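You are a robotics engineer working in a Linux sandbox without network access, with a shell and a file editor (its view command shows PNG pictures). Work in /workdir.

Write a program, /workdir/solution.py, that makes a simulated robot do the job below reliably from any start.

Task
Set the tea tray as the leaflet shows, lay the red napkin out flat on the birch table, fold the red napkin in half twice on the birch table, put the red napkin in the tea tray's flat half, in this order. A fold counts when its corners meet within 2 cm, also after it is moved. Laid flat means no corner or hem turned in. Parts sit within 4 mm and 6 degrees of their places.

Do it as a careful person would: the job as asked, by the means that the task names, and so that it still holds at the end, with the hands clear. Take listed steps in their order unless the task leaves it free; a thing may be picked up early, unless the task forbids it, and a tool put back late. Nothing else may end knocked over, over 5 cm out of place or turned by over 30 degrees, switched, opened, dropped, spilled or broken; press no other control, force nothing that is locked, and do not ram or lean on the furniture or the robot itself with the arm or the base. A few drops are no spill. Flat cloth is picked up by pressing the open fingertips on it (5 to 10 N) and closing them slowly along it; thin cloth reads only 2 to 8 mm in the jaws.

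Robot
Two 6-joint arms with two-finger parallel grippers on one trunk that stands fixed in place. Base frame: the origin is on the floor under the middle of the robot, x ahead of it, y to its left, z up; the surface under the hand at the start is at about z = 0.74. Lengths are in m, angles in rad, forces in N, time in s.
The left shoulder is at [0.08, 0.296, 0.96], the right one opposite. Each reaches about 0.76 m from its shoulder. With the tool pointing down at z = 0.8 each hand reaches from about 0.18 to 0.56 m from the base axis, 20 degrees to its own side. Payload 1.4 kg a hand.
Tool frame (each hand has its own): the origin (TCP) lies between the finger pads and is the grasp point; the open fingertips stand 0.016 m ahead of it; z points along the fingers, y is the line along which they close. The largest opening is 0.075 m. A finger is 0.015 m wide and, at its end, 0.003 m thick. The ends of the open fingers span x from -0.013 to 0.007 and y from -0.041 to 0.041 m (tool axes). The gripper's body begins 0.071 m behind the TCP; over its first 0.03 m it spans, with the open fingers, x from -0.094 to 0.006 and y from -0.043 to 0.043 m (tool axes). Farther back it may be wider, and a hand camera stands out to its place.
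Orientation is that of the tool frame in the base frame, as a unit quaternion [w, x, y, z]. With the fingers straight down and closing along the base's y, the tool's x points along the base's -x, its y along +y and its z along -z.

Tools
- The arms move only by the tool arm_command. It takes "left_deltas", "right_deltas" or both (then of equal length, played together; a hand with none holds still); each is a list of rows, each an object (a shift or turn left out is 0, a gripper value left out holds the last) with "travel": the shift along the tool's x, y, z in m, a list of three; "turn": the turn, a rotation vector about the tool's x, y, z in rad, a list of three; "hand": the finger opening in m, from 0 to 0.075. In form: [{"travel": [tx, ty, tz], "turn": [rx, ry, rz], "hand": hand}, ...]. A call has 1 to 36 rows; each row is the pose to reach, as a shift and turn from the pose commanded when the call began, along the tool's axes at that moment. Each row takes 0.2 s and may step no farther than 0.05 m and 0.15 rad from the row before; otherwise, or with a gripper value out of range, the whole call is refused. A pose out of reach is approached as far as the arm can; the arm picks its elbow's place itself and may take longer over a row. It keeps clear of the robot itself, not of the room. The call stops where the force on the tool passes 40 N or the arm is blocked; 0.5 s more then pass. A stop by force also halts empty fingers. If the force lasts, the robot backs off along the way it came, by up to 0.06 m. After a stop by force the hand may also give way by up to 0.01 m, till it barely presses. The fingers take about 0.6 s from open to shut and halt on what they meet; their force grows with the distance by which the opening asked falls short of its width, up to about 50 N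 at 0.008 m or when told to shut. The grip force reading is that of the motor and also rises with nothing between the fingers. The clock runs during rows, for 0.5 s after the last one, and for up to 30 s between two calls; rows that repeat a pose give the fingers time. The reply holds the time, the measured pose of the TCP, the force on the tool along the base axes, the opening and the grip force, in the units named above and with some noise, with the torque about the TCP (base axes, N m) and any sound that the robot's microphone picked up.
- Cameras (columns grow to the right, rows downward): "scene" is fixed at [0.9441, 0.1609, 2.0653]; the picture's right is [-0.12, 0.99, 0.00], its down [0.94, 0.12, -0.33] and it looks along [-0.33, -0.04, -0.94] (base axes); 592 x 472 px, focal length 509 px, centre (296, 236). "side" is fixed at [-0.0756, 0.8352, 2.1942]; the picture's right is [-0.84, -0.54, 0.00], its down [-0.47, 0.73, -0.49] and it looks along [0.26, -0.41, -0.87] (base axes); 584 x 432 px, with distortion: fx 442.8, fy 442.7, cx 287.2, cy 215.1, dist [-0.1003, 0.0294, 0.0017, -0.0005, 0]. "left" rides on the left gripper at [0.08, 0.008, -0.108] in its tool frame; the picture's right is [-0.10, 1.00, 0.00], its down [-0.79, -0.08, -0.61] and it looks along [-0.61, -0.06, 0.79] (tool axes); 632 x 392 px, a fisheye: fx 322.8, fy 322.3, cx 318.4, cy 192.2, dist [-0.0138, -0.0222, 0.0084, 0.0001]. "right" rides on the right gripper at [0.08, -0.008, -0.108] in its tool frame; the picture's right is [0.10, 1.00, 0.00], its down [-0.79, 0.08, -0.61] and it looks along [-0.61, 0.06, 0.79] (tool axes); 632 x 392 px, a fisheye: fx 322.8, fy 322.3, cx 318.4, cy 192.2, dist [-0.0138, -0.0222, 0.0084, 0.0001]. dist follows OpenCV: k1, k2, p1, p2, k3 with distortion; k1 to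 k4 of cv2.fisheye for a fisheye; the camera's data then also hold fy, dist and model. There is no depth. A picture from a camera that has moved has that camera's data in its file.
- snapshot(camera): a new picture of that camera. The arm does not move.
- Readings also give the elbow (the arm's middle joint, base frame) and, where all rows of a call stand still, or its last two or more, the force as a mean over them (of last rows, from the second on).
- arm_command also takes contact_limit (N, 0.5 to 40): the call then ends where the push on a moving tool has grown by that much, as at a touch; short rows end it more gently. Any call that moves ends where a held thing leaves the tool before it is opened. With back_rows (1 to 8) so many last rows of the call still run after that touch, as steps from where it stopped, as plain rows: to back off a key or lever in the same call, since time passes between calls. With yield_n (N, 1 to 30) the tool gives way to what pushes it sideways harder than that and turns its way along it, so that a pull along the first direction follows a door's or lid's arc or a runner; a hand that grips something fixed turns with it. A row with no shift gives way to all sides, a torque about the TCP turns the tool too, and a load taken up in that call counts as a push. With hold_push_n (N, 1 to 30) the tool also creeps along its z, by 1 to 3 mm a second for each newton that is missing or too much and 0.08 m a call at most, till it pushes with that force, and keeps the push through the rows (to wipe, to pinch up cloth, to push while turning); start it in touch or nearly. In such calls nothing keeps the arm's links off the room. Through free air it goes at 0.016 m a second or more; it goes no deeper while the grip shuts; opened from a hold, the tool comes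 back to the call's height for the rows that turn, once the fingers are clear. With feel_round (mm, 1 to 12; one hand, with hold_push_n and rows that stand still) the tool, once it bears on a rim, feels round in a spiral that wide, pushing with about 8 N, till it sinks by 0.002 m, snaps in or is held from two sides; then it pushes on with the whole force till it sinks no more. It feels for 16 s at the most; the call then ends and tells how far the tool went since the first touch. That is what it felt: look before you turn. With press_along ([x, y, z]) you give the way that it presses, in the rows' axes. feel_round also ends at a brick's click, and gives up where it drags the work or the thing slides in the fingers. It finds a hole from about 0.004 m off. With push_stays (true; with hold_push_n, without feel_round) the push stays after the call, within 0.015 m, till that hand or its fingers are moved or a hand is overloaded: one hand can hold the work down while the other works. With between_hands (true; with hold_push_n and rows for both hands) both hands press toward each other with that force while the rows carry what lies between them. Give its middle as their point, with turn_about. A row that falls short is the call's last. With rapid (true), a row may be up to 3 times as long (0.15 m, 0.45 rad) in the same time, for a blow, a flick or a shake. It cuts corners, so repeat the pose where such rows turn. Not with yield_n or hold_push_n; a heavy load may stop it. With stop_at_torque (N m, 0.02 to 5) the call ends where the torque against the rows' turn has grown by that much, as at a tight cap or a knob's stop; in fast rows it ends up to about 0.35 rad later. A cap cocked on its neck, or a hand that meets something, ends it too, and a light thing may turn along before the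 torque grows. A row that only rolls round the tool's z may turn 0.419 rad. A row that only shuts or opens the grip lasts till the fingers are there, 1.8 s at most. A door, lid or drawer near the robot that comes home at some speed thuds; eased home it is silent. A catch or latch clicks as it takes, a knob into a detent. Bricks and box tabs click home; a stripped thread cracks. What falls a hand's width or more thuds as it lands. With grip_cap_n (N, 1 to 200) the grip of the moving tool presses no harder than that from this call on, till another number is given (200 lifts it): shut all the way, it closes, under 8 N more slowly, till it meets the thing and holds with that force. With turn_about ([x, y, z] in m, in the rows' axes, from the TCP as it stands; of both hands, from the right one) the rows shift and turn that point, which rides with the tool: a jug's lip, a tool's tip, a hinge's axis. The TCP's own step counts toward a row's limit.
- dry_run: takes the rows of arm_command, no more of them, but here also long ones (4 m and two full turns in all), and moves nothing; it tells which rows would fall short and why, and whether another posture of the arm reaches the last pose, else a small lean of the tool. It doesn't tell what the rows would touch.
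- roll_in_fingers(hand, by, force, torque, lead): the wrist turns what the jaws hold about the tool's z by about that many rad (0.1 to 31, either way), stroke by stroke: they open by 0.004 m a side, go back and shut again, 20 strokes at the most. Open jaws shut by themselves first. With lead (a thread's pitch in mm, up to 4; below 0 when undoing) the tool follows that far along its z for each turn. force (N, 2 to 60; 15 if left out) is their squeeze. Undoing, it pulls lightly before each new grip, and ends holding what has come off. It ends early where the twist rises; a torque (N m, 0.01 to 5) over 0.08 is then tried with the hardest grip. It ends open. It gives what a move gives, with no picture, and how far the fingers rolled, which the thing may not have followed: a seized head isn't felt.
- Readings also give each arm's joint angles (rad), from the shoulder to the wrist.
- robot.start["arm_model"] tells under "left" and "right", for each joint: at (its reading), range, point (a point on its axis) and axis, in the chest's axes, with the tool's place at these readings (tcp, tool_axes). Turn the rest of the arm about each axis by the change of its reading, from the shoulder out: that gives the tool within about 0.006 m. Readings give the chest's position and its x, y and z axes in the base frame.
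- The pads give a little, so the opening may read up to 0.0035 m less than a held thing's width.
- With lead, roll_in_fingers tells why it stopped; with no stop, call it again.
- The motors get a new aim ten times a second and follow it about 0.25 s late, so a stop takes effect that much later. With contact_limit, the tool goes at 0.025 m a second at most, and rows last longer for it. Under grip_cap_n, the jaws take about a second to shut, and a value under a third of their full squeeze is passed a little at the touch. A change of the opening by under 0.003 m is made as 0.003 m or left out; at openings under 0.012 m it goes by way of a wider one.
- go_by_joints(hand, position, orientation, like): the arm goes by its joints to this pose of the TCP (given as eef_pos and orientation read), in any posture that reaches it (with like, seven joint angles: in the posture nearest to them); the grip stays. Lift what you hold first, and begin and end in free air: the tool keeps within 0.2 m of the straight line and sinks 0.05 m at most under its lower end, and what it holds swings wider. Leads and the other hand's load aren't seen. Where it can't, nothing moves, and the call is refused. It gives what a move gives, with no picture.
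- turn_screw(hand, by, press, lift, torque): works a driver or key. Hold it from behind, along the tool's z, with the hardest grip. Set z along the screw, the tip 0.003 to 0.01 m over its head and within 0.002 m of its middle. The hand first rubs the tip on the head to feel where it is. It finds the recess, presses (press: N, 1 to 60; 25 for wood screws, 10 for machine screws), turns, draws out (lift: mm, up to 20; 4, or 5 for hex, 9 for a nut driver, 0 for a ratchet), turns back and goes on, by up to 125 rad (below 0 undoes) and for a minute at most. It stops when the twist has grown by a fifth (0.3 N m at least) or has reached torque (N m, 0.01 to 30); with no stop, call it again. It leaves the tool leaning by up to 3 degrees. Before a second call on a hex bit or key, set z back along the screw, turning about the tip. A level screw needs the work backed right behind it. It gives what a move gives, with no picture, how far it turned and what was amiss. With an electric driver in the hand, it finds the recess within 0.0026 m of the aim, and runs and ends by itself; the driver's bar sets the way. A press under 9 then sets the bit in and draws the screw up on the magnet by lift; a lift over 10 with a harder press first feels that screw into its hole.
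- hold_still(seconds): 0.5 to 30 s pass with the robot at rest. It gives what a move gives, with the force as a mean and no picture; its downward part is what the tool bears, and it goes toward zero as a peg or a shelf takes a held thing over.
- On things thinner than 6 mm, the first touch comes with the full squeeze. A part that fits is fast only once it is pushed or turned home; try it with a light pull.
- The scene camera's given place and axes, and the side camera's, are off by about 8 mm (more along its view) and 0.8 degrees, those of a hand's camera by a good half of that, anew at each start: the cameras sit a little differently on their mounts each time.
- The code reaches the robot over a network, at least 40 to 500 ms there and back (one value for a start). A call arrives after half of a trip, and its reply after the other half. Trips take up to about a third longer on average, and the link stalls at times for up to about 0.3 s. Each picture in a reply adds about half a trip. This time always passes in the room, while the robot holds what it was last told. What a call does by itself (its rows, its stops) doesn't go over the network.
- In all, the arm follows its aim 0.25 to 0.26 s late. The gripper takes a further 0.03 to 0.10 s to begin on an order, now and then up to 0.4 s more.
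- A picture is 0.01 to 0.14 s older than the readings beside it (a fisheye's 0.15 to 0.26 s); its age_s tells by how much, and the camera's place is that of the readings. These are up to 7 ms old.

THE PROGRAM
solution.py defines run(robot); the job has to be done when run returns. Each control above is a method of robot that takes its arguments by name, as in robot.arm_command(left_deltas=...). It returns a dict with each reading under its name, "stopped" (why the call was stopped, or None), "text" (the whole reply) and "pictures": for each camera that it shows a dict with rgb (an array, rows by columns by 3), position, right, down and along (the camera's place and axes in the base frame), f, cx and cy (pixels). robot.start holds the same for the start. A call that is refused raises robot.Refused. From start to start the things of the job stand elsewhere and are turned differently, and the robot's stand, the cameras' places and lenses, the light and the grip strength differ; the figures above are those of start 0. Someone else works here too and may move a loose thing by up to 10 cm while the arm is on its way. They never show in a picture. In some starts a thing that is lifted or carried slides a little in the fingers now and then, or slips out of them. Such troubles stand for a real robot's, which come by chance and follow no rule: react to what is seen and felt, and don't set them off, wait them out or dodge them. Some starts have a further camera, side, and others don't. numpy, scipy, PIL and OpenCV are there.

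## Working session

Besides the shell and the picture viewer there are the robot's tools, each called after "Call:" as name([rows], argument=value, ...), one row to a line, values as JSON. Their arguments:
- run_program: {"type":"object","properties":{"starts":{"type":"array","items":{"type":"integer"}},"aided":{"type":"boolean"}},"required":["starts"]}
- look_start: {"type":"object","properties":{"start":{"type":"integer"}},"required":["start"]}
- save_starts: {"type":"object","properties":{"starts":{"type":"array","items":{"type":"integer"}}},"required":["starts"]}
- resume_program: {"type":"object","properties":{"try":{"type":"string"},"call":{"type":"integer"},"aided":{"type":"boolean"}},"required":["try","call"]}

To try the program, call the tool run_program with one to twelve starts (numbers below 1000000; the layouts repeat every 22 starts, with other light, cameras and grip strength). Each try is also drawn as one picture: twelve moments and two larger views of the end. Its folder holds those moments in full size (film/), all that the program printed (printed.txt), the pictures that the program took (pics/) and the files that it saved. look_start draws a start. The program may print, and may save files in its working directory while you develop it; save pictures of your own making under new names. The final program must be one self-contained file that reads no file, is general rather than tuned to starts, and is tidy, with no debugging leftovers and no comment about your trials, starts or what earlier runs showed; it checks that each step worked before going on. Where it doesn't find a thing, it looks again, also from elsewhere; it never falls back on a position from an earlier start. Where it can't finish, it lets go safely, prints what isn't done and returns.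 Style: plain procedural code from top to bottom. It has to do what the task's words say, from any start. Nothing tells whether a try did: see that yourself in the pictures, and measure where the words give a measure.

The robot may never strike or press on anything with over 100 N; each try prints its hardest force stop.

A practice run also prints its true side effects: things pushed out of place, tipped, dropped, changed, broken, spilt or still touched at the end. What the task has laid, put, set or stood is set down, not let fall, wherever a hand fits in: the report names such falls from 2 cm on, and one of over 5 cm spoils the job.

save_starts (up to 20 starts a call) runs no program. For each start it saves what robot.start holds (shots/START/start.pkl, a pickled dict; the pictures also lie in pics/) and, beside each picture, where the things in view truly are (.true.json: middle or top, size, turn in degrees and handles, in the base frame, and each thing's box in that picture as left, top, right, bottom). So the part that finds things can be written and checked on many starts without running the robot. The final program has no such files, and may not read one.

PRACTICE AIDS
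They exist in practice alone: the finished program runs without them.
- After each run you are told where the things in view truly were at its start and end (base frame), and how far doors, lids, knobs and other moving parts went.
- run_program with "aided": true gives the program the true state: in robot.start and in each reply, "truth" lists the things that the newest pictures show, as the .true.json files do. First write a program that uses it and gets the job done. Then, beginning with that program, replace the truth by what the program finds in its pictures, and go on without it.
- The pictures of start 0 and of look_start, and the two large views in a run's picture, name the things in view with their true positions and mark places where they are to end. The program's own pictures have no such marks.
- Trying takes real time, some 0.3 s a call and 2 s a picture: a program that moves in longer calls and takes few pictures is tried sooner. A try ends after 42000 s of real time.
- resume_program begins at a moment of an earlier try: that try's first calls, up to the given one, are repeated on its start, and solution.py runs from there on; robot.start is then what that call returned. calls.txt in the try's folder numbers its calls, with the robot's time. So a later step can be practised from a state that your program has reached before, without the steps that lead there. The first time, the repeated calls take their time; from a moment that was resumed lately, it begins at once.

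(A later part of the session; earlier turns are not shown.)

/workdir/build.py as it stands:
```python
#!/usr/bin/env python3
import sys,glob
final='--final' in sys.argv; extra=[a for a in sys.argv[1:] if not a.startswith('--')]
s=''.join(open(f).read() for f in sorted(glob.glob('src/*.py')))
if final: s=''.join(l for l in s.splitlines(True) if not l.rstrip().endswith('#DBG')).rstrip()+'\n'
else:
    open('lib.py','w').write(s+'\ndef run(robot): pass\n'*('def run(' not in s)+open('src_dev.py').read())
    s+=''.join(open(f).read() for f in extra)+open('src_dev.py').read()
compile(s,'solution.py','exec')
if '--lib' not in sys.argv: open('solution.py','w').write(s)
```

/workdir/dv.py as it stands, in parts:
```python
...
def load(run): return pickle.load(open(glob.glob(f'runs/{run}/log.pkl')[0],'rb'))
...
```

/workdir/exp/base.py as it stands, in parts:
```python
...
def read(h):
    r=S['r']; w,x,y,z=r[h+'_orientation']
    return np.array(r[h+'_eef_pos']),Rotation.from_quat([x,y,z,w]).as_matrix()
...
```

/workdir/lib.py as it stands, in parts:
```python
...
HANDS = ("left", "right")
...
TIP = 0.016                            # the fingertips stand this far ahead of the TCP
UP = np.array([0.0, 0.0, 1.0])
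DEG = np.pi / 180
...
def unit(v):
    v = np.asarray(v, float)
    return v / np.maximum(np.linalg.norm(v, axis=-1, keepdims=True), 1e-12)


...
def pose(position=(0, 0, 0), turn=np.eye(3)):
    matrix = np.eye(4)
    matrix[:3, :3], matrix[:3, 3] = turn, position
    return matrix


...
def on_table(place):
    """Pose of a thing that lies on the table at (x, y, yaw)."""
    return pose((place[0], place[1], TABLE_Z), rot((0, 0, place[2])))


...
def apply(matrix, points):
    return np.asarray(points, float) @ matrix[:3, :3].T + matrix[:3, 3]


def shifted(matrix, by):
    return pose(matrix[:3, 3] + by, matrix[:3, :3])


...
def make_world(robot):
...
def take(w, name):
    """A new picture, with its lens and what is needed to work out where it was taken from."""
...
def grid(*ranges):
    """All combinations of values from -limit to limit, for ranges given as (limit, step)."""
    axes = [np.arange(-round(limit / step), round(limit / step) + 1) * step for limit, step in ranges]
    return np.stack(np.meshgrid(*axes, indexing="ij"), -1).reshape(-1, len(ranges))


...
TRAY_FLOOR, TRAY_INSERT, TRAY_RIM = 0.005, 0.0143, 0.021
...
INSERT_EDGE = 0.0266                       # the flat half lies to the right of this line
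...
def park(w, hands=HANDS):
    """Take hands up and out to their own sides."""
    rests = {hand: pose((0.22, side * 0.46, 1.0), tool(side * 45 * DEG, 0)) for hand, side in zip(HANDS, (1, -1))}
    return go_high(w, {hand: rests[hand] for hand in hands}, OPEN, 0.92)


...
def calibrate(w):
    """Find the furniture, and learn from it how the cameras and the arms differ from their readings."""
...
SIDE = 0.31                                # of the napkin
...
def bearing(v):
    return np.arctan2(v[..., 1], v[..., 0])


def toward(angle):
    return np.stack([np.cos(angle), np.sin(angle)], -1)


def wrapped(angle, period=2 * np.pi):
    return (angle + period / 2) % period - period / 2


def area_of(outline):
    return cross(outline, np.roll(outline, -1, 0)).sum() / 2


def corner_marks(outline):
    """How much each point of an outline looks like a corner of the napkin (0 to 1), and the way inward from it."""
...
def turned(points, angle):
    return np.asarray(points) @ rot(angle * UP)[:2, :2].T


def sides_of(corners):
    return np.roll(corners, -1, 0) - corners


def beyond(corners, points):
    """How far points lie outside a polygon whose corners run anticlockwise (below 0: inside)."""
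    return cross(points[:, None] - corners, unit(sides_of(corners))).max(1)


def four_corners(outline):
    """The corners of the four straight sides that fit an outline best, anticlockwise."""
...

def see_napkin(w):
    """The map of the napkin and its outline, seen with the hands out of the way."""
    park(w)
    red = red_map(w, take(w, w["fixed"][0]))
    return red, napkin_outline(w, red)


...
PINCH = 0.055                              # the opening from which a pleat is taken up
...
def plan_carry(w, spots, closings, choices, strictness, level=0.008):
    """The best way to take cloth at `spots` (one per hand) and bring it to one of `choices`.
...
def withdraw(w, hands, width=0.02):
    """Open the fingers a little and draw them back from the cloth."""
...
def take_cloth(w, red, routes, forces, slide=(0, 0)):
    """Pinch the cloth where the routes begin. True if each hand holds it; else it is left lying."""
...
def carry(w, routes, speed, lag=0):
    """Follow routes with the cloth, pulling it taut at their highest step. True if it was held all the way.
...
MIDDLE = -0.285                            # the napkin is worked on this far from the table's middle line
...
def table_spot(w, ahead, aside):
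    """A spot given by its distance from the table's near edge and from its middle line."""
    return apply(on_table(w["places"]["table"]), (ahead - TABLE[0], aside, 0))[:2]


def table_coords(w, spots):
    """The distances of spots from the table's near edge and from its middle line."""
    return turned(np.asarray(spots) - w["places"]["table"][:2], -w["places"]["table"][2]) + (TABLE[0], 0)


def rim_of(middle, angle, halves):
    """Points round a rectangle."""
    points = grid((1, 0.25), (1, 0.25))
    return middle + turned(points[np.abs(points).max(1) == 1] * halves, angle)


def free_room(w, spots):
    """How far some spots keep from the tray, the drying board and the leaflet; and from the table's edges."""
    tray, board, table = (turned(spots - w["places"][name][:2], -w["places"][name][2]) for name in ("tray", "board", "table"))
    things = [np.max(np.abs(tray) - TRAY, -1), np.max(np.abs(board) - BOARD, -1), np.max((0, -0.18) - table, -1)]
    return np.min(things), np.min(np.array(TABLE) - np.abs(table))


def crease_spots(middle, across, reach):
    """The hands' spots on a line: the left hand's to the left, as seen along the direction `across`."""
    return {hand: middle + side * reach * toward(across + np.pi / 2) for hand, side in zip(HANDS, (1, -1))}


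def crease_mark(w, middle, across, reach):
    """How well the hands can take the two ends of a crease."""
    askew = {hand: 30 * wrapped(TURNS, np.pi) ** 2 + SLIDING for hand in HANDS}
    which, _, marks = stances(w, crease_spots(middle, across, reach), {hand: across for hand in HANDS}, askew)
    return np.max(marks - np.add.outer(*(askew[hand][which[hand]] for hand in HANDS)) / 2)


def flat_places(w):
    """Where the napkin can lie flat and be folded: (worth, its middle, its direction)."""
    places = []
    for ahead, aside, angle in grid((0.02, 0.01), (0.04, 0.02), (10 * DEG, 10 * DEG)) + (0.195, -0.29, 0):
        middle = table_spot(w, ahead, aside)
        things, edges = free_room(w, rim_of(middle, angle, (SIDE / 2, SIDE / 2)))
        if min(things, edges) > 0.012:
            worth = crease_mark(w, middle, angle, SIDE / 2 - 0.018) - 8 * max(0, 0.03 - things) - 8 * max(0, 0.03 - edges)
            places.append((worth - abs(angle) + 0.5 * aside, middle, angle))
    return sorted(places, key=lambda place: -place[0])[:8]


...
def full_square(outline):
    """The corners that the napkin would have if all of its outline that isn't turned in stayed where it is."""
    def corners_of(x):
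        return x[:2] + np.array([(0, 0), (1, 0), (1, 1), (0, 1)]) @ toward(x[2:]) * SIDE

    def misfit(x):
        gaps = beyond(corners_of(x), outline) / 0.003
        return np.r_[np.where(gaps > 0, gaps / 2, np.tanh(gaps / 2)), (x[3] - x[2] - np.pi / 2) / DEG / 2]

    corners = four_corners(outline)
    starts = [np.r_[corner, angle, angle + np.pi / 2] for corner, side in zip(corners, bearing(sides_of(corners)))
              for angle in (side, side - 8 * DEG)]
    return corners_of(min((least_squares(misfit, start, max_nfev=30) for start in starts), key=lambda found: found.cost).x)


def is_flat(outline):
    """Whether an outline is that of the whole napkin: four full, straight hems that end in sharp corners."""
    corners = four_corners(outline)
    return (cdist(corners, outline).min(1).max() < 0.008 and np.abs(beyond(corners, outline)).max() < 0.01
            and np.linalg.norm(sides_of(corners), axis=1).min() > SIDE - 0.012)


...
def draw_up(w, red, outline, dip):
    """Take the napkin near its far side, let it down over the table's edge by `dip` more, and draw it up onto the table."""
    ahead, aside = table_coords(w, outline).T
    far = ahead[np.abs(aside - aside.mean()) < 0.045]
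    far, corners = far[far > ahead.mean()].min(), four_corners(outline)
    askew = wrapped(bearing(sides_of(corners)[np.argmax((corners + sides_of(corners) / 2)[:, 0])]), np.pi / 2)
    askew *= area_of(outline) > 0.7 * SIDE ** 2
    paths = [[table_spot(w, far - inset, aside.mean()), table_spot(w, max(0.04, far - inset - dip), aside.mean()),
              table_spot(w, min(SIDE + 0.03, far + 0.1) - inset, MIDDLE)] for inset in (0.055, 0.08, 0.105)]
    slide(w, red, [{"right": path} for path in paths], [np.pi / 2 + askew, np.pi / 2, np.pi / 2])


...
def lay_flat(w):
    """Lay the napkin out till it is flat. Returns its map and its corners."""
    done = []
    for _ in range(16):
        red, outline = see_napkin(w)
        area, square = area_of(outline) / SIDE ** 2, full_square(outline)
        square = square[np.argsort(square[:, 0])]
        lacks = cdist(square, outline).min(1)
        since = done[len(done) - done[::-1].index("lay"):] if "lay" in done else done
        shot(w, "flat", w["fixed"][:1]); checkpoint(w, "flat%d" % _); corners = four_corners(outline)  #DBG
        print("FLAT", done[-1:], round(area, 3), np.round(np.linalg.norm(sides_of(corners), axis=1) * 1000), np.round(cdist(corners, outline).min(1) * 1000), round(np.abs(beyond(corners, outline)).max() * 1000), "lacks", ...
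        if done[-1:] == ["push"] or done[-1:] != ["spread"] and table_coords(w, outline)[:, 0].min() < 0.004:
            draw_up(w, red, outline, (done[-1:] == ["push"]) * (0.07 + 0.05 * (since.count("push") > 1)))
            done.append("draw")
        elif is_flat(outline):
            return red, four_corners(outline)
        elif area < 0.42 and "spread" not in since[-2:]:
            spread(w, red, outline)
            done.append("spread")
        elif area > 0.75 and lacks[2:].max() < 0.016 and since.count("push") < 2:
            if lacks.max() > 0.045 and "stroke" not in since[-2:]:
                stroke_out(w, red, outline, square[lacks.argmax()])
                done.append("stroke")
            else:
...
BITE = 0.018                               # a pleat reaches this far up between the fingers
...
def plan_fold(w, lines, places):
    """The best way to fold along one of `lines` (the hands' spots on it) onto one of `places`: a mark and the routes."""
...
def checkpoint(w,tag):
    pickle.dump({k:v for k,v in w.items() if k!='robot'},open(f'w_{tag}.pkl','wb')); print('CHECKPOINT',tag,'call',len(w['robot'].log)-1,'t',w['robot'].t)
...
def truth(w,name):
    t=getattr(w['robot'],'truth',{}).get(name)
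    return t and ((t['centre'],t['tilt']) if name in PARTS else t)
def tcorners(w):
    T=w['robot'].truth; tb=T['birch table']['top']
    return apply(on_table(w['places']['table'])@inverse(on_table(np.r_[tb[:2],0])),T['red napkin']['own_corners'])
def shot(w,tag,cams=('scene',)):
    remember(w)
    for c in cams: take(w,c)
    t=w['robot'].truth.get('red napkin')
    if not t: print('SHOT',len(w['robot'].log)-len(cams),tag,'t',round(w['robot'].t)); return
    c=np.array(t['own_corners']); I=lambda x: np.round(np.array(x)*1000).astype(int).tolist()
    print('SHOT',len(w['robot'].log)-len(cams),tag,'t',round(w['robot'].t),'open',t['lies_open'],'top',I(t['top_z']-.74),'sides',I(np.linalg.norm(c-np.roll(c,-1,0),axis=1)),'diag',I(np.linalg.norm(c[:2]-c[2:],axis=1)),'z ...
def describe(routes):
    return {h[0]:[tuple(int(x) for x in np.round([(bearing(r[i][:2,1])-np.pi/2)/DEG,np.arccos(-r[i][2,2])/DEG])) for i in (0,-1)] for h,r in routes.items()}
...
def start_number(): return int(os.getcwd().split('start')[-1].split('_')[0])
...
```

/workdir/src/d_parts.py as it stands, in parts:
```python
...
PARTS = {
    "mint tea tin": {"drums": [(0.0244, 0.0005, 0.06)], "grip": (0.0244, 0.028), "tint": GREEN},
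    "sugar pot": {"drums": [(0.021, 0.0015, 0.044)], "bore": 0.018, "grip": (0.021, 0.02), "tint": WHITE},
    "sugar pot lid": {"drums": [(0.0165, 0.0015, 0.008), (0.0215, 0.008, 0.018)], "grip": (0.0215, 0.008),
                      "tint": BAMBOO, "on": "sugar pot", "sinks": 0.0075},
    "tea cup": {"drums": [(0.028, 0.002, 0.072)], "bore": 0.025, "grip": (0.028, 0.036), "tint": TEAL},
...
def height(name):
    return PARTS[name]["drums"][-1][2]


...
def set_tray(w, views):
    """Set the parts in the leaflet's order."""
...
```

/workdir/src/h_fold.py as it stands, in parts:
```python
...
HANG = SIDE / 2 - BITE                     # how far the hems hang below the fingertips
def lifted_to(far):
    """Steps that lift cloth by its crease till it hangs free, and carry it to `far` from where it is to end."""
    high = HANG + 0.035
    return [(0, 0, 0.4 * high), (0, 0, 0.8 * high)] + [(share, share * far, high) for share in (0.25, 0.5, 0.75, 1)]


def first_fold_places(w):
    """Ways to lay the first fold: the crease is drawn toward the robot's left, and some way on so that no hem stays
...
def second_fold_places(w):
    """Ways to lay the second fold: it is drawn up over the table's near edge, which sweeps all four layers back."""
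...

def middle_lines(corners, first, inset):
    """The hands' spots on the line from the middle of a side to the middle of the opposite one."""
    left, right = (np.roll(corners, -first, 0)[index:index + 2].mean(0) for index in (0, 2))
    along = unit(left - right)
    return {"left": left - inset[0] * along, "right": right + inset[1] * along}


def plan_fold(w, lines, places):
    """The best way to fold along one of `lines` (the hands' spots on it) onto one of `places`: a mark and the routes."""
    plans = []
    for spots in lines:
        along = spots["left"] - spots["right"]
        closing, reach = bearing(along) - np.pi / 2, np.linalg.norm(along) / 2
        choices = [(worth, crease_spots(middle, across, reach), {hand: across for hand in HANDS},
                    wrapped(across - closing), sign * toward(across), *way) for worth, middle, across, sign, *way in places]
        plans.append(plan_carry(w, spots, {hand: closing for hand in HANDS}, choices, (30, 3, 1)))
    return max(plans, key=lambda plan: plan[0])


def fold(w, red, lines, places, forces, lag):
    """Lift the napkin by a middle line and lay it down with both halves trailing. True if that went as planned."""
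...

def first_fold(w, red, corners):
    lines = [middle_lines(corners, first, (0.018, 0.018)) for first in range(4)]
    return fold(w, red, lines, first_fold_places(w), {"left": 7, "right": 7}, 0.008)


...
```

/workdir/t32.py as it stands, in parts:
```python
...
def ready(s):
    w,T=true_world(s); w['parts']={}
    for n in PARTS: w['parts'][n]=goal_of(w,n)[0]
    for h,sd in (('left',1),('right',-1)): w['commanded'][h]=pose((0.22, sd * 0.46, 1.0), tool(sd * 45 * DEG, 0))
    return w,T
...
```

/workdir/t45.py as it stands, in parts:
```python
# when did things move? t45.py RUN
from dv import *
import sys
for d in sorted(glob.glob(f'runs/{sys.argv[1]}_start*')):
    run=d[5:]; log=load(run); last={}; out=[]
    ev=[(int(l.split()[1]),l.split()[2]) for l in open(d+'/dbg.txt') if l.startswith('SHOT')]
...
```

```bash
cd /workdir && cp -r src src_bak8 && python3 - <<'EOF'
import re
def sub(f,a,b):
    s=open(f).read(); assert s.count(a)==1,(f,a,s.count(a)); open(f,'w').write(s.replace(a,b))
g='src/g_lay.py'
sub(g,'''    for ahead, aside, angle in grid((0.02, 0.01), (0.04, 0.02), (10 * DEG, 10 * DEG)) + (0.195, -0.29, 0):
        middle = table_spot(w, ahead, aside)
        things, edges = free_room(w, rim_of(middle, angle, (SIDE / 2, SIDE / 2)))
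        if min(things, edges) > 0.012:
            worth = crease_mark(w, middle, angle, SIDE / 2 - 0.018) - 8 * max(0, 0.03 - things) - 8 * max(0, 0.03 - edges)
''','''    for ahead, aside, angle in grid((0.02, 0.01), (0.03, 0.015), (10 * DEG, 10 * DEG)) + (0.195, -0.305, 0):
        middle = table_spot(w, ahead, aside)
        things, edges = free_room(w, rim_of(middle, angle, (SIDE / 2, SIDE / 2)))
        if things > 0.035 and edges > 0.012:
            worth = crease_mark(w, middle, angle, SIDE / 2 - 0.018) - 8 * max(0, 0.05 - things) - 8 * max(0, 0.03 - edges)
''')
sub(g,'''    corners = four_corners(outline)
    return (cdist(corners, outline).min(1).max() < 0.008 and np.abs(beyond(corners, outline)).max() < 0.01
            and np.linalg.norm(sides_of(corners), axis=1).min() > SIDE - 0.012)
''','''    corners = four_corners(outline)
    sharp = corner_marks(outline)[0][(tips_of(outline)[:, None] + np.arange(-4, 5)) % len(outline)].max(1)
    return (max(cdist(corners, outline).min(1).max(), np.abs(beyond(corners, outline)).max()) < 0.0135
            and sharp.min() > 0.16 and np.linalg.norm(sides_of(corners), axis=1).min() > SIDE - 0.011)
''')
sub(g,'min(SIDE + 0.03, far + 0.1) - inset','min(SIDE + 0.045, far + 0.115) - inset')
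sub(g,'''            return red, four_corners(outline)''','''            return red, outline''')
sub(g,'Returns its map and its corners.','Returns its map and its outline.')
e='src/e_cloth.py'
sub(e,'''def see_napkin(w):
    """The map of the napkin and its outline, seen with the hands out of the way."""
''','''def tips_of(outline):
    """The indices of a four-cornered outline's corners, anticlockwise."""
    corners = four_corners(outline)
    ways = unit(sides_of(corners))
    return (outline @ (np.roll(ways, 1, 0) - ways).T).argmax(0)


def side_middles(outline):
    """The middles of a four-cornered outline's sides, anticlockwise."""
    tips = tips_of(outline)
    return outline[(tips + (np.roll(tips, -1) - tips) % len(outline) // 2) % len(outline)]


def see_napkin(w):
    """The map of the napkin and its outline, seen with the hands out of the way."""
''')
EOF
./build.py --lib && cat > t46.py <<'EOF'
from lib import *
import pickle
D=[d for d in pickle.load(open('flats.pkl','rb')) if d['open']>=.93]
E=[];E0=[]
for d in D:
    o=d['o']; f=is_flat(o); c=d['c']
    hid=max(cv2.pointPolygonTest(np.float32(o*1000),tuple(map(float,p[:2]*1000)),True) for p in c)
    s=np.linalg.norm(c-np.roll(c,-1,0),axis=1)*1000
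    if f and (hid>2 or d['open']<.985 or s.min()<292) or (not f and hid<1 and d['open']>=.99 and c[:,2].min()>.738): print(f,d['run'],d['k'],d['open'],round(hid),np.round(s),np.round((c[:,2]-.74)*1000))
    if f:
        m=side_middles(o); q=four_corners(o); m0=q+sides_of(q)/2
        for i in range(4):
            a,b=c[i,:2],c[(i+1)%4,:2]; t=(a+b)/2; u=unit(b-a)
            E.append((m[np.linalg.norm(m-t,axis=1).argmin()]-t)@u); E0.append((m0[np.linalg.norm(m0-t,axis=1).argmin()]-t)@u)
print(len(E)//4,np.std(E)*1000,np.abs(E).max()*1000,np.std(E0)*1000,np.abs(E0).max()*1000)
EOF
python3 t46.py; sed -n 1,30p src/d_parts.py; grep -n "^def " src/d_parts.py | sed -n 20,60p
```

```text
True 048_start155 13 0.97 -4 [306. 305. 303. 315.] [1. 1. 6. 1.]
True 048_start156 7 1.0 4 [310. 308. 299. 313.] [1. 6. 1. 1.]
True 048_start159 5 0.97 -2 [309. 303. 311. 303.] [1. 3. 1. 8.]
True 048_start160 6 0.99 -1 [306. 308. 291. 308.] [ 1.  7.  1. -1.]
False 048_start160 7 0.99 0 [305. 308. 293. 305.] [ 1.  7.  1. 11.]
False 048_start160 11 0.99 0 [306. 310. 293. 304.] [ 1.  7.  1. 11.]
False 048_start160 14 1.0 1 [309. 303. 295. 304.] [ 1.  7.  1. 14.]
True 048_start163 10 1.0 3 [306. 309. 305. 313.] [ 1.  8.  1. -1.]
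True 048_start166 3 0.98 -1 [311. 304. 294. 311.] [1. 2. 1. 1.]
True 048_start166 6 0.98 -2 [312. 306. 295. 314.] [1. 2. 1. 1.]
True 048_start167 6 0.98 -2 [307. 307. 297. 309.] [ 1.  7.  1. 17.]
44 1.960516981324934 8.084677307211866 2.3847048833024793 8.372677050936533


# ---------------------------------------------------------------- seeing the parts
# A part is a stack of drums (radius, foot, top) on its own z axis. "bore" is the radius of its opening; "grip" is
# the radius by which it is held and how low the fingertips may go; "step" is the colour step at its silhouette;
# "tint" is its colour beside the table's, with the leeway.

GREEN, TEAL = (-0.55, -0.12, 0.45, 0.24), (-0.8, 0.2, 0.55, 0.2)
BAMBOO, WHITE = (0.17, -0.18, 0.13, 0.17), (-0.1, 0.2, 0.11, 0.16)
PARTS = {
    "mint tea tin": {"drums": [(0.0244, 0.0005, 0.06)], "grip": (0.0244, 0.028), "tint": GREEN},
    "sugar pot": {"drums": [(0.021, 0.0015, 0.044)], "bore": 0.018, "grip": (0.021, 0.02), "tint": WHITE},
    "sugar pot lid": {"drums": [(0.0165, 0.0015, 0.008), (0.0215, 0.008, 0.018)], "grip": (0.0215, 0.008),
                      "tint": BAMBOO, "on": "sugar pot", "sinks": 0.0075},
    "tea cup": {"drums": [(0.028, 0.002, 0.072)], "bore": 0.025, "grip": (0.028, 0.036), "tint": TEAL},
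    "tea infuser": {"drums": [(0.0235, 0.0015, 0.042), (0.029, 0.042, 0.054)], "bore": 0.022, "grip": (0.029, 0.042),
                    "tint": WHITE, "on": "tea cup", "sinks": 0.043},
    "cup lid": {"drums": [(0.0212, 0.0015, 0.007), (0.029, 0.007, 0.0115), (0.009, 0.019, 0.03)], "grip": (0.009, 0.019),
                "tint": TEAL, "on": "tea infuser", "sinks": 0.007},
}
PLAINEST_FIRST = ("mint tea tin", "tea cup", "cup lid", "sugar pot lid", "tea infuser", "sugar pot")


def height(name):
    return PARTS[name]["drums"][-1][2]


def widest(name):
    """Radius and top of a part's widest drum."""
    radius, _, top = max(PARTS[name]["drums"])
244:def near_poses(frame, shifts):
250:def see_loose(w, view, name, within):
261:def see_held(w, view):
282:def goal_of(w, name):
290:def see_seated(w, view, name):
314:def hand_points(width):
330:def clearance(w, points, but=()):
343:def plate_clearance(points):
348:def facing(frame, azimuth):
354:def grip_of(name, lean):
362:def wide_for(name):
366:def rise_for(name):
371:def best_azimuth(w, hand, name, frame, grip, rise, but):
387:def stack_of(name):
392:def plan_move(w, hand, name):
405:def low_route(w, hand, target):
428:def high_route(w, hand, target, level=TRAVEL_Z):
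439:def travel(w, hand, target, **options):
446:def holds(w, hand):
450:def let_go(w, hand):
458:def pick(w, hand, name):
485:def put_aside(w, hand):
507:def seat(w, hand, azimuth):
535:def place(w, hand):
560:def survey(w):
570:def set_tray(w, views):
```

```bash
cd /workdir && python3 - <<'EOF'
s=open('src/h_fold.py').read()
a=s.index('def middle_lines'); b=s.index('def plan_fold')
s=s[:a]+'''def middle_line(middles, first, inset):
    """The hands' spots on the line from the middle of a side to the middle of the opposite one."""
    left, right = middles[first], middles[first - 2]
    along = unit(left - right)
    return {"left": left - inset[0] * along, "right": right + inset[1] * along}


'''+s[b:]
a=s.index('def first_fold(')
s=s[:a]+'''def first_fold(w, red, outline):
    lines = [middle_line(side_middles(outline), first, (0.018, 0.018)) for first in range(4)]
    return fold(w, red, lines, first_fold_places(w), {"left": 7, "right": 7}, 0.008)


def creased_side(w, outline):
    """Which side of the folded napkin is the crease that the hands last held."""
    return np.linalg.norm(side_middles(outline) - np.mean(w["crease"], 0), axis=1).argmin()


def second_fold(w, red, outline):
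    line = middle_line(side_middles(outline), creased_side(w, outline), (0.012, 0.006))
    return fold(w, red, [line], second_fold_places(w), {"left": 7, "right": 11}, 0)


# ---------------------------------------------------------------- putting the napkin in the tray

def tray_places(w, inward, steps):
    """Ways to draw the folded napkin by a crease over the tray's right rim into its flat half."""
    tray = w["places"]["tray"]
    trail = tray[2] - np.pi / 2
    return [(-20 * nearer - 10 * short - 0.3 * abs(tip_over), {"left": apply(on_table(tray), (-nearer, INSERT_EDGE - 0.036 - short, 0))[:2]},
             {"left": trail}, wrapped(trail - inward), toward(trail), tip_over, steps)
            for nearer in (0, 0.012) for short in (0, 0.01) for tip_over in (0, -15 * DEG)]


def put_in_tray(w, red, outline, kind=0, force=9):
    middles, side = side_middles(outline), creased_side(w, outline)
    side = (side + (kind == 2)) % 4
    inward = unit(middles[side - 2] - middles[side])
    steps = [(0.06, 0, 0.03), (0.5, 0.1, 0.035), (1, 0.2, 0.035), (1, 0.08, 0.03), (1, 0.02, 0.02), (1, 0, 0)]
    if kind == 1:
        steps = lifted_to(0.22) + [(1, 0.22, HANG - 0.01), (1, 0.12, 0.06), (1, 0.02, 0.02), (1, 0, 0)]
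    mark, routes = plan_carry(w, {"left": middles[side] + (0.03 - PINCH / 2) * inward}, {"left": bearing(inward)},
                              tray_places(w, bearing(inward), steps), (30, 3, 1), TRAY_FLOOR + 0.01)
    print("  to tray", round(mark, 2), routes and describe(routes))  #DBG
    if not routes or not take_cloth(w, red, routes, {"left": force}, PINCH / 2 * inward):
        return False
    routes["left"][1] = shifted(routes["left"][1], np.r_[PINCH / 2 * inward, 0])
    done = carry(w, routes, 0.08)
    shot(w, "laid", ["left"])  #DBG
    withdraw(w, ["left"])
    return done
'''
open('src/h_fold.py','w').write(s)
EOF
cat > exp/f1.py <<'EOF'
def gaps(w):
    c=tcorners(w); return ' '.join(f'{i}{j}:{int(np.linalg.norm(c[i]-c[j])*1000)}' for i in range(4) for j in range(i))
def seen(w,tag):
    red,o=see_napkin(w); c=four_corners(o); shot(w,tag); print(tag.upper(),gaps(w),np.round(np.linalg.norm(sides_of(c),axis=1)*1000),round(np.abs(beyond(c,o)).max()*1000),round(area_of(o)/SIDE**2,3)); checkpoint(w,tag); return red,o
def cloth(w,stage=0,kind=0):
    if stage<1:
        r=lay_flat(w); checkpoint(w,'flat'); print('RESULT',bool(r))
        if not r: return
    if stage<2:
        for _ in range(2):
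            red,o=see_napkin(w)
            if area_of(o)<.9*SIDE**2 or first_fold(w,red,o): break
            print('FAILED fold1')
    if stage<3:
        for _ in range(2):
            red,o=seen(w,'fold1')
            if area_of(o)>.7*SIDE**2: return
            if area_of(o)<.45*SIDE**2 or second_fold(w,red,o): break
            print('FAILED fold2')
    for _ in range(2):
        red,o=seen(w,'fold2')
        if area_of(o)>.4*SIDE**2: return
        if put_in_tray(w,red,o,kind): break
        print('FAILED tray')
    take(w,'left'); seen(w,'tray')
def run_all(robot):
    w=make_world(robot); views=calibrate(w)
    try: set_tray(w,views)
    except RuntimeError as e: print('PARTS FAILED',e)
    park(w); checkpoint(w,'parts'); cloth(w,0,start_number()%3)
def begin(robot):
    w=make_world(robot); views=calibrate(w)
    for n in PARTS:
        t=robot.truth.get(n)
        if t: w['parts'][n]=pose(np.array(t['centre'])-UP*height(n)/2+np.r_[w['places']['table'][:2]-robot.truth['birch table']['top'][:2],0])
    return w
EOF
cat > exp/f3.py <<'EOF'
def run(robot): run_all(robot)
EOF
./build.py exp/f1.py exp/f3.py; sed -n 282,289p src/d_parts.py; cat t41.py; cat t33.py | head -30
```

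```text
def goal_of(w, name):
    """Where a part belongs, and how deep it goes in."""
    if name in RECESSES:
        return on_table(w["places"]["tray"]) @ pose(RECESSES[name][:2] + (TRAY_FLOOR,)), TRAY_INSERT - TRAY_FLOOR
    below, sinks = PARTS[name]["on"], PARTS[name]["sinks"]
    return pose(apply(w["parts"][below], UP * (height(below) - sinks))), sinks


from dv import *
import lib,sys,time
lib.hover=lambda *a: None
for s in (154,155,157,160,161,166):
    run=f'041_start{s}'; log=load(run); 
    for c in (34,50):
        w=state(run,c); v=view_at(w,log,c); red=red_map(w,v); o=napkin_outline(w,red); t=time.time()
        if c==34: spread(w,red,o)
        else: push_over_edge(w,red,o,.12,True); draw_up(w,red,o,.07)
    print(time.time()-t)
from t32 import *
import time
def uv(w,p): return tuple(int(x) for x in np.round((p[:2]-w['places']['table'][:2]+(.4,0))*100))
def tilt(R): return {h[0]:tuple(int(x) for x in np.round(np.arcsin(r[-1][:2,2])/DEG)) for h,r in R.items()}
def quad(mid,ang,hv): return mid+turned(np.array([(1,1),(-1,1),(-1,-1),(1,-1)])*hv,ang)
for s in map(int,sys.argv[1:]):
    w,T=ready(s); tb=w['places']['table']; t=[time.time()]
    P=flat_places(w); wo,mid,ang=P[0]; t.append(time.time())
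    print(s,tb[:2],'flat',round(wo,2),uv(w,mid),round(ang/DEG),end=' ')
    c=quad(mid,ang,(SIDE/2,SIDE/2)); m,R=plan_lay(w,c[1:3],np.array([ang-np.pi/4,ang+np.pi/4]),P); t.append(time.time()); print('relay',round(m,2),R and describe(R))
    m,R=plan_fold(w,[middle_lines(c,k,(.018,.018)) for k in range(4)],first_fold_places(w)); t.append(time.time())
    print('   fold1',round(m,2),R and describe(R),R and [uv(w,R[h][-1][:3,3]) for h in HANDS])
    if not R: continue
    e=np.array([apply(R[h][-1],UP*TIP)[:2] for h in HANDS]); c=bearing(e[0]-e[1])-np.pi/2; mid=e.mean(0)+(SIDE/4-BITE)*toward(c)
    m,R=plan_fold(w,[crease_spots(mid,c+np.pi/2,SIDE/4-.009)],second_fold_places(w)); t.append(time.time())
    print('   across',round(c/DEG),'fold2',round(m,2),R and describe(R),R and tilt(R),R and [uv(w,R[h][i][:3,3]) for i in (0,-1) for h in HANDS])
    if not R: continue
    e=np.array([apply(R[h][-1],UP*TIP)[:2] for h in HANDS]); c=bearing(e[0]-e[1])-np.pi/2; mid=e.mean(0)-(SIDE/4-BITE)*toward(c); C=quad(mid,c,(SIDE/4,SIDE/4))[0]
    m,R=plan_to_tray(w,C+.012*unit(mid-C),bearing(mid-C),C+.04*unit(mid-C)-mid,bearing(mid-C)); t.append(time.time()); print('   tray',round(m,2),R and describe(R),np.round(np.diff(t),1))
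```

```bash
cd /workdir && cat t32.py | head -20; cat > t33.py <<'EOF'
from t32 import *
import time,lib
def uv(w,p): return tuple(int(x) for x in np.round(table_coords(w,p[:2])*100))
def tilt(R): return {h[0]:tuple(int(x) for x in np.round(np.arcsin(r[-1][:2,2])/DEG)) for h,r in R.items()}
def mids(mid,ang,hv): return mid+turned(np.array([(1,0),(0,1),(-1,0),(0,-1)])*hv,ang)
for s in map(int,sys.argv[1:]):
    w,T=ready(s); tb=w['places']['table']; t=[time.time()]
    print(s,tb[:2],end=' ')
    for ang in (-8,8,0):
        c=mids(table_spot(w,.185,MIDDLE),ang*DEG,(SIDE/2,SIDE/2))
        m,R=plan_fold(w,[middle_line(c,k,(.018,.018)) for k in range(4)],first_fold_places(w)); print(round(m,2),end=' ')
    print(R and describe(R))
    if not R: continue
    e=np.array([apply(R[h][-1],UP*TIP)[:2] for h in HANDS]); c=bearing(e[0]-e[1])-np.pi/2; mid=e.mean(0)+(SIDE/4-BITE)*toward(c)
    m,R=plan_fold(w,[crease_spots(mid,c+np.pi/2,SIDE/4-.009)],second_fold_places(w)); t.append(time.time())
    print('   across',round(c/DEG),uv(w,mid),'fold2',round(m,2),R and describe(R),R and tilt(R),R and [uv(w,R[h][-1][:3,3]) for h in HANDS])
    if not R: continue
    e=np.array([apply(R[h][-1],UP*TIP)[:2] for h in HANDS]); c=bearing(e[0]-e[1])-np.pi/2; spot=e.mean(0)+.015*toward(c); out='   tray'
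    for steps in ([(0.06, 0, 0.03), (0.5, 0.1, 0.035), (1, 0.2, 0.035), (1, 0.08, 0.03), (1, 0.02, 0.02), (1, 0, 0)],lifted_to(0.22) + [(1, 0.22, HANG - 0.01), (1, 0.12, 0.06), (1, 0.02, 0.02), (1, 0, 0)]):
        m,R=plan_carry(w,{'left':spot},{'left':c+np.pi},tray_places(w,c+np.pi,steps),(30,3,1),TRAY_FLOOR+.01); out+=f' {m:.2f} {R and describe(R)} {R and tilt(R)}'
    print(out,round(time.time()-t[0],1))
EOF
(python3 t33.py 0 1 2 3 4 5 6 7 8 9 10 > /tmp/a.txt 2>&1 & python3 t33.py 11 12 13 14 15 16 17 18 19 20 21 > /tmp/b.txt 2>&1; wait); cat /tmp/a.txt /tmp/b.txt | sed "s/['{}]//g"
```

```text
from t23 import *
def ready(s):
    w,T=true_world(s); w['parts']={}
    for n in PARTS: w['parts'][n]=goal_of(w,n)[0]
    for h,sd in (('left',1),('right',-1)): w['commanded'][h]=pose((0.22, sd * 0.46, 1.0), tool(sd * 45 * DEG, 0))
    return w,T
def options(w,h,spot,closing):
    F=np.array([fingertips(spot,closing+np.pi/2+k,l) for k in (0,np.pi) for l in np.arange(-40,50,5)*DEG]); m=pose_marks(w,h,F)
    return [(f,x,l) for f,x,l in zip(F,m,np.tile(np.arange(-40,50,5),2)) if x>.3]
if __name__=='__main__':
  for s in range(22):
    w,T=true_world(s); print(s,np.round(w['places']['table'][:2],2),end='; ')
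  print()
  for s in map(int,sys.argv[1:]):
    w,T=ready(s); tb=w['places']['table']; print('layout',s,tb)
    for u in (.10,.14,.18):
      row=[]
      for phi in range(-90,90,15):   # long axis direction
        mid=tb[:2]+(-.4+u,-.28); n=toward(phi*DEG+np.pi/2); best=(-1,0,0)
        for k in (1,-1):
0 [0.63 0.17] 1.09 0.69 0.69 l: [(-90, 10), (-150, 36)], r: [(90, 10), (65, 31)]
   across -61 (24, -31) fold2 0.74 l: [(-61, 40), (-90, 41)], r: [(-241, 20), (90, 41)] l: (-26, -30), r: (-26, 30) [(16, -14), (16, -28)]
   tray 1.00 l: [(-90, 0), (4, 0)] l: (0, 0) 1.00 l: [(-90, 0), (4, 0)] l: (0, 0) 9.7
1 [0.73 0.12] 1.19 1.27 1.27 l: [(-90, 30), (-132, 39)], r: [(90, 0), (30, 35)]
   across -60 (16, -19) fold2 0.79 l: [(-60, 30), (-90, 31)], r: [(-240, 30), (90, 31)] l: (-9, -30), r: (-9, 30) [(15, -11), (15, -25)]
   tray 0.82 l: [(-90, 30), (0, 30)] l: (30, 0) 0.82 l: [(-90, 30), (0, 30)] l: (30, 0) 7.4
2 [0.63 0.17] 1.09 0.69 0.69 l: [(-90, 10), (-150, 36)], r: [(90, 10), (65, 31)]
   across -61 (24, -31) fold2 0.74 l: [(-61, 40), (-90, 41)], r: [(-241, 20), (90, 41)] l: (-26, -30), r: (-26, 30) [(16, -14), (16, -28)]
   tray 0.97 l: [(-90, 0), (1, 0)] l: (0, 0) 0.96 l: [(-90, 0), (1, 0)] l: (0, 0) 9.3
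3 [0.63 0.12] 1.06 1.06 1.06 l: [(-90, 0), (-150, 40)], r: [(90, 10), (65, 30)]
   across -61 (24, -22) fold2 0.8 l: [(-61, 30), (-90, 41)], r: [(-241, 30), (90, 41)] l: (-26, -30), r: (-26, 30) [(16, -14), (16, -28)]
   tray 0.94 l: [(-90, 20), (0, 20)] l: (20, 0) 0.94 l: [(-90, 20), (0, 20)] l: (20, 0) 7.5
4 [0.73 0.12] 1.19 1.27 1.27 l: [(-90, 30), (-132, 39)], r: [(90, 0), (30, 35)]
   across -60 (16, -19) fold2 0.79 l: [(-60, 30), (-90, 31)], r: [(-240, 30), (90, 31)] l: (-9, -30), r: (-9, 30) [(15, -11), (15, -25)]
   tray 0.82 l: [(-90, 30), (0, 30)] l: (30, 0) 0.82 l: [(-90, 30), (0, 30)] l: (30, 0) 7.4
5 [0.73 0.12] 0.75 1.26 1.25 l: [(-90, 30), (-132, 39)], r: [(90, 0), (30, 35)]
   across -60 (16, -22) fold2 0.79 l: [(-60, 30), (-90, 31)], r: [(-240, 30), (90, 31)] l: (-9, -30), r: (-9, 30) [(15, -11), (15, -25)]
   tray 0.82 l: [(-90, 30), (0, 30)] l: (30, 0) 0.82 l: [(-90, 30), (0, 30)] l: (30, 0) 7.2
6 [0.73 0.17] 1.64 1.37 1.38 l: [(90, 20), (15, 40)], r: [(90, 10), (15, 40)]
   across -75 (19, -19) fold2 0.89 l: [(-75, 20), (-90, 31)], r: [(-75, 30), (-90, 31)] l: (-9, -30), r: (-9, 30) [(15, -14), (15, -28)]
   tray 0.82 l: [(-90, 30), (0, 30)] l: (30, 0) 0.82 l: [(-90, 30), (0, 30)] l: (30, 0) 5.9
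7 [0.78 0.07] -inf 0.3 -inf None
8 [0.68 0.07] 0.87 1.12 1.04 l: [(-90, 30), (-117, 44)], r: [(90, 10), (27, 38)]
   across -46 (15, -22) fold2 0.69 l: [(-46, 40), (-90, 41)], r: [(-46, 20), (-90, 22)] l: (-8, -40), r: (-9, 20) [(15, -14), (15, -28)]
   tray 0.61 l: [(-90, 40), (0, 40)] l: (40, 0) 0.61 l: [(-90, 40), (0, 40)] l: (40, 0) 5.4
9 [0.63 0.17] 1.09 1.05 1.05 l: [(-90, 10), (-150, 40)], r: [(90, 10), (65, 30)]
   across -61 (24, -28) fold2 0.8 l: [(-61, 30), (-90, 41)], r: [(-241, 30), (90, 41)] l: (-26, -30), r: (-26, 30) [(16, -14), (16, -28)]
   tray 1.00 l: [(-90, 0), (-1, 0)] l: (0, 0) 1.00 l: [(-90, 0), (-1, 0)] l: (0, 0) 8.8
10 [0.63 0.22] 1.12 1.04 1.1 l: [(90, 20), (30, 36)], r: [(90, 10), (-5, 31)]
   across -61 (19, -34) fold2 0.8 l: [(-61, 30), (-90, 41)], r: [(-241, 30), (90, 41)] l: (-26, -30), r: (-26, 30) [(16, -14), (16, -28)]
   tray 0.98 l: [(-90, 0), (0, 0)] l: (0, 0) 1.00 l: [(-90, 0), (0, 0)] l: (0, 0) 8.3
11 [0.73 0.12] 1.19 1.29 1.27 l: [(-90, 30), (-132, 39)], r: [(90, 0), (30, 35)]
   across -60 (16, -19) fold2 0.79 l: [(-60, 30), (-90, 31)], r: [(-240, 30), (90, 31)] l: (-9, -30), r: (-9, 30) [(15, -11), (15, -25)]
   tray 0.82 l: [(-90, 30), (-7, 30)] l: (30, -3) 0.82 l: [(-90, 30), (-7, 30)] l: (30, -3) 7.2
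12 [0.68 0.12] 1.56 1.19 1.17 l: [(-90, 20), (-135, 40)], r: [(90, 10), (27, 38)]
   across -45 (15, -34) fold2 0.65 l: [(-45, 40), (-90, 41)], r: [(-45, 20), (-90, 22)] l: (-8, -40), r: (-9, 20) [(15, -14), (15, -28)]
   tray 0.82 l: [(-90, 30), (-2, 30)] l: (30, -1) 0.82 l: [(-90, 30), (-2, 30)] l: (30, -1) 13.6
13 [0.68 0.12] 1.56 1.19 1.17 l: [(-90, 20), (-135, 40)], r: [(90, 10), (27, 38)]
   across -45 (15, -34) fold2 0.65 l: [(-45, 40), (-90, 41)], r: [(-45, 20), (-90, 22)] l: (-8, -40), r: (-9, 20) [(15, -14), (15, -28)]
   tray 0.82 l: [(-90, 30), (1, 30)] l: (30, 0) 0.82 l: [(-90, 30), (1, 30)] l: (30, 0) 13.3
14 [0.68 0.22] 1.57 1.48 1.55 l: [(90, 10), (15, 45)], r: [(90, 10), (15, 40)]
   across -75 (23, -28) fold2 0.82 l: [(-75, 30), (-90, 41)], r: [(-255, 30), (90, 48)] l: (-26, -30), r: (-23, 40) [(16, -14), (16, -28)]
   tray 0.99 l: [(-90, 10), (0, 10)] l: (10, 0) 0.99 l: [(-90, 10), (0, 10)] l: (10, 0) 12.3
15 [0.63 0.12] 1.06 1.06 1.06 l: [(-90, 0), (-150, 40)], r: [(90, 10), (65, 30)]
   across -61 (24, -22) fold2 0.8 l: [(-61, 30), (-90, 41)], r: [(-241, 30), (90, 41)] l: (-26, -30), r: (-26, 30) [(16, -14), (16, -28)]
   tray 0.94 l: [(-90, 20), (1, 20)] l: (20, 0) 0.94 l: [(-90, 20), (1, 20)] l: (20, 0) 7.8
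16 [0.68 0.17] 1.6 1.31 1.29 l: [(-90, 10), (-135, 35)], r: [(90, 0), (45, 35)]
   across -45 (20, -22) fold2 0.52 l: [(-45, 40), (-91, 41)], r: [(-225, 10), (90, 41)] l: (-22, -32), r: (-26, 30) [(16, -11), (16, -25)]
   tray 0.99 l: [(-90, 10), (-2, 10)] l: (10, 0) 0.99 l: [(-90, 10), (-2, 10)] l: (10, 0) 11.3
17 [0.63 0.17] 1.09 0.69 0.69 l: [(-90, 10), (-150, 36)], r: [(90, 10), (65, 31)]
   across -61 (24, -31) fold2 0.74 l: [(-61, 40), (-90, 41)], r: [(-241, 20), (90, 41)] l: (-26, -30), r: (-26, 30) [(16, -14), (16, -28)]
   tray 1.00 l: [(-90, 0), (-2, 0)] l: (0, 0) 0.98 l: [(-90, 0), (-2, 0)] l: (0, 0) 9.4
18 [0.63 0.12] 1.06 1.06 1.06 l: [(-90, 0), (-150, 40)], r: [(90, 10), (65, 30)]
   across -61 (24, -22) fold2 0.8 l: [(-61, 30), (-90, 41)], r: [(-241, 30), (90, 41)] l: (-26, -30), r: (-26, 30) [(16, -14), (16, -28)]
   tray 0.94 l: [(-90, 20), (0, 20)] l: (20, 0) 0.94 l: [(-90, 20), (0, 20)] l: (20, 0) 7.4
19 [0.68 0.22] 1.57 1.48 1.55 l: [(90, 10), (15, 45)], r: [(90, 10), (15, 40)]
   across -75 (23, -28) fold2 0.83 l: [(-75, 20), (-90, 48)], r: [(-75, 30), (-90, 36)] l: (-23, -40), r: (-28, 20) [(14, -14), (14, -28)]
   tray 0.96 l: [(-91, 10), (1, 20)] l: (20, 0) 0.96 l: [(-91, 10), (1, 20)] l: (20, 0) 11.9
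20 [0.68 0.12] 1.56 1.19 1.17 l: [(-90, 20), (-135, 40)], r: [(90, 10), (27, 38)]
   across -45 (15, -34) fold2 0.65 l: [(-45, 40), (-90, 41)], r: [(-45, 20), (-90, 22)] l: (-8, -40), r: (-9, 20) [(15, -14), (15, -28)]
   tray 0.82 l: [(-90, 30), (-2, 30)] l: (30, -1) 0.82 l: [(-90, 30), (-2, 30)] l: (30, -1) 13.2
21 [0.68 0.17] 1.6 1.31 1.29 l: [(-90, 10), (-135, 35)], r: [(90, 0), (45, 35)]
   across -45 (20, -22) fold2 0.52 l: [(-45, 40), (-91, 41)], r: [(-225, 10), (90, 41)] l: (-22, -32), r: (-26, 30) [(16, -11), (16, -25)]
   tray 0.96 l: [(-90, 10), (1, 20)] l: (20, 0) 0.96 l: [(-90, 10), (1, 20)] l: (20, 0) 11.4
```

```bash
cd /workdir && sed -i 's/cloth(w,0,start_number()%3)/cloth(w,0,[0,1,0,1,2][start_number()%5])/' exp/f1.py && ./build.py exp/f1.py exp/f3.py
```

```text
(no output)
```

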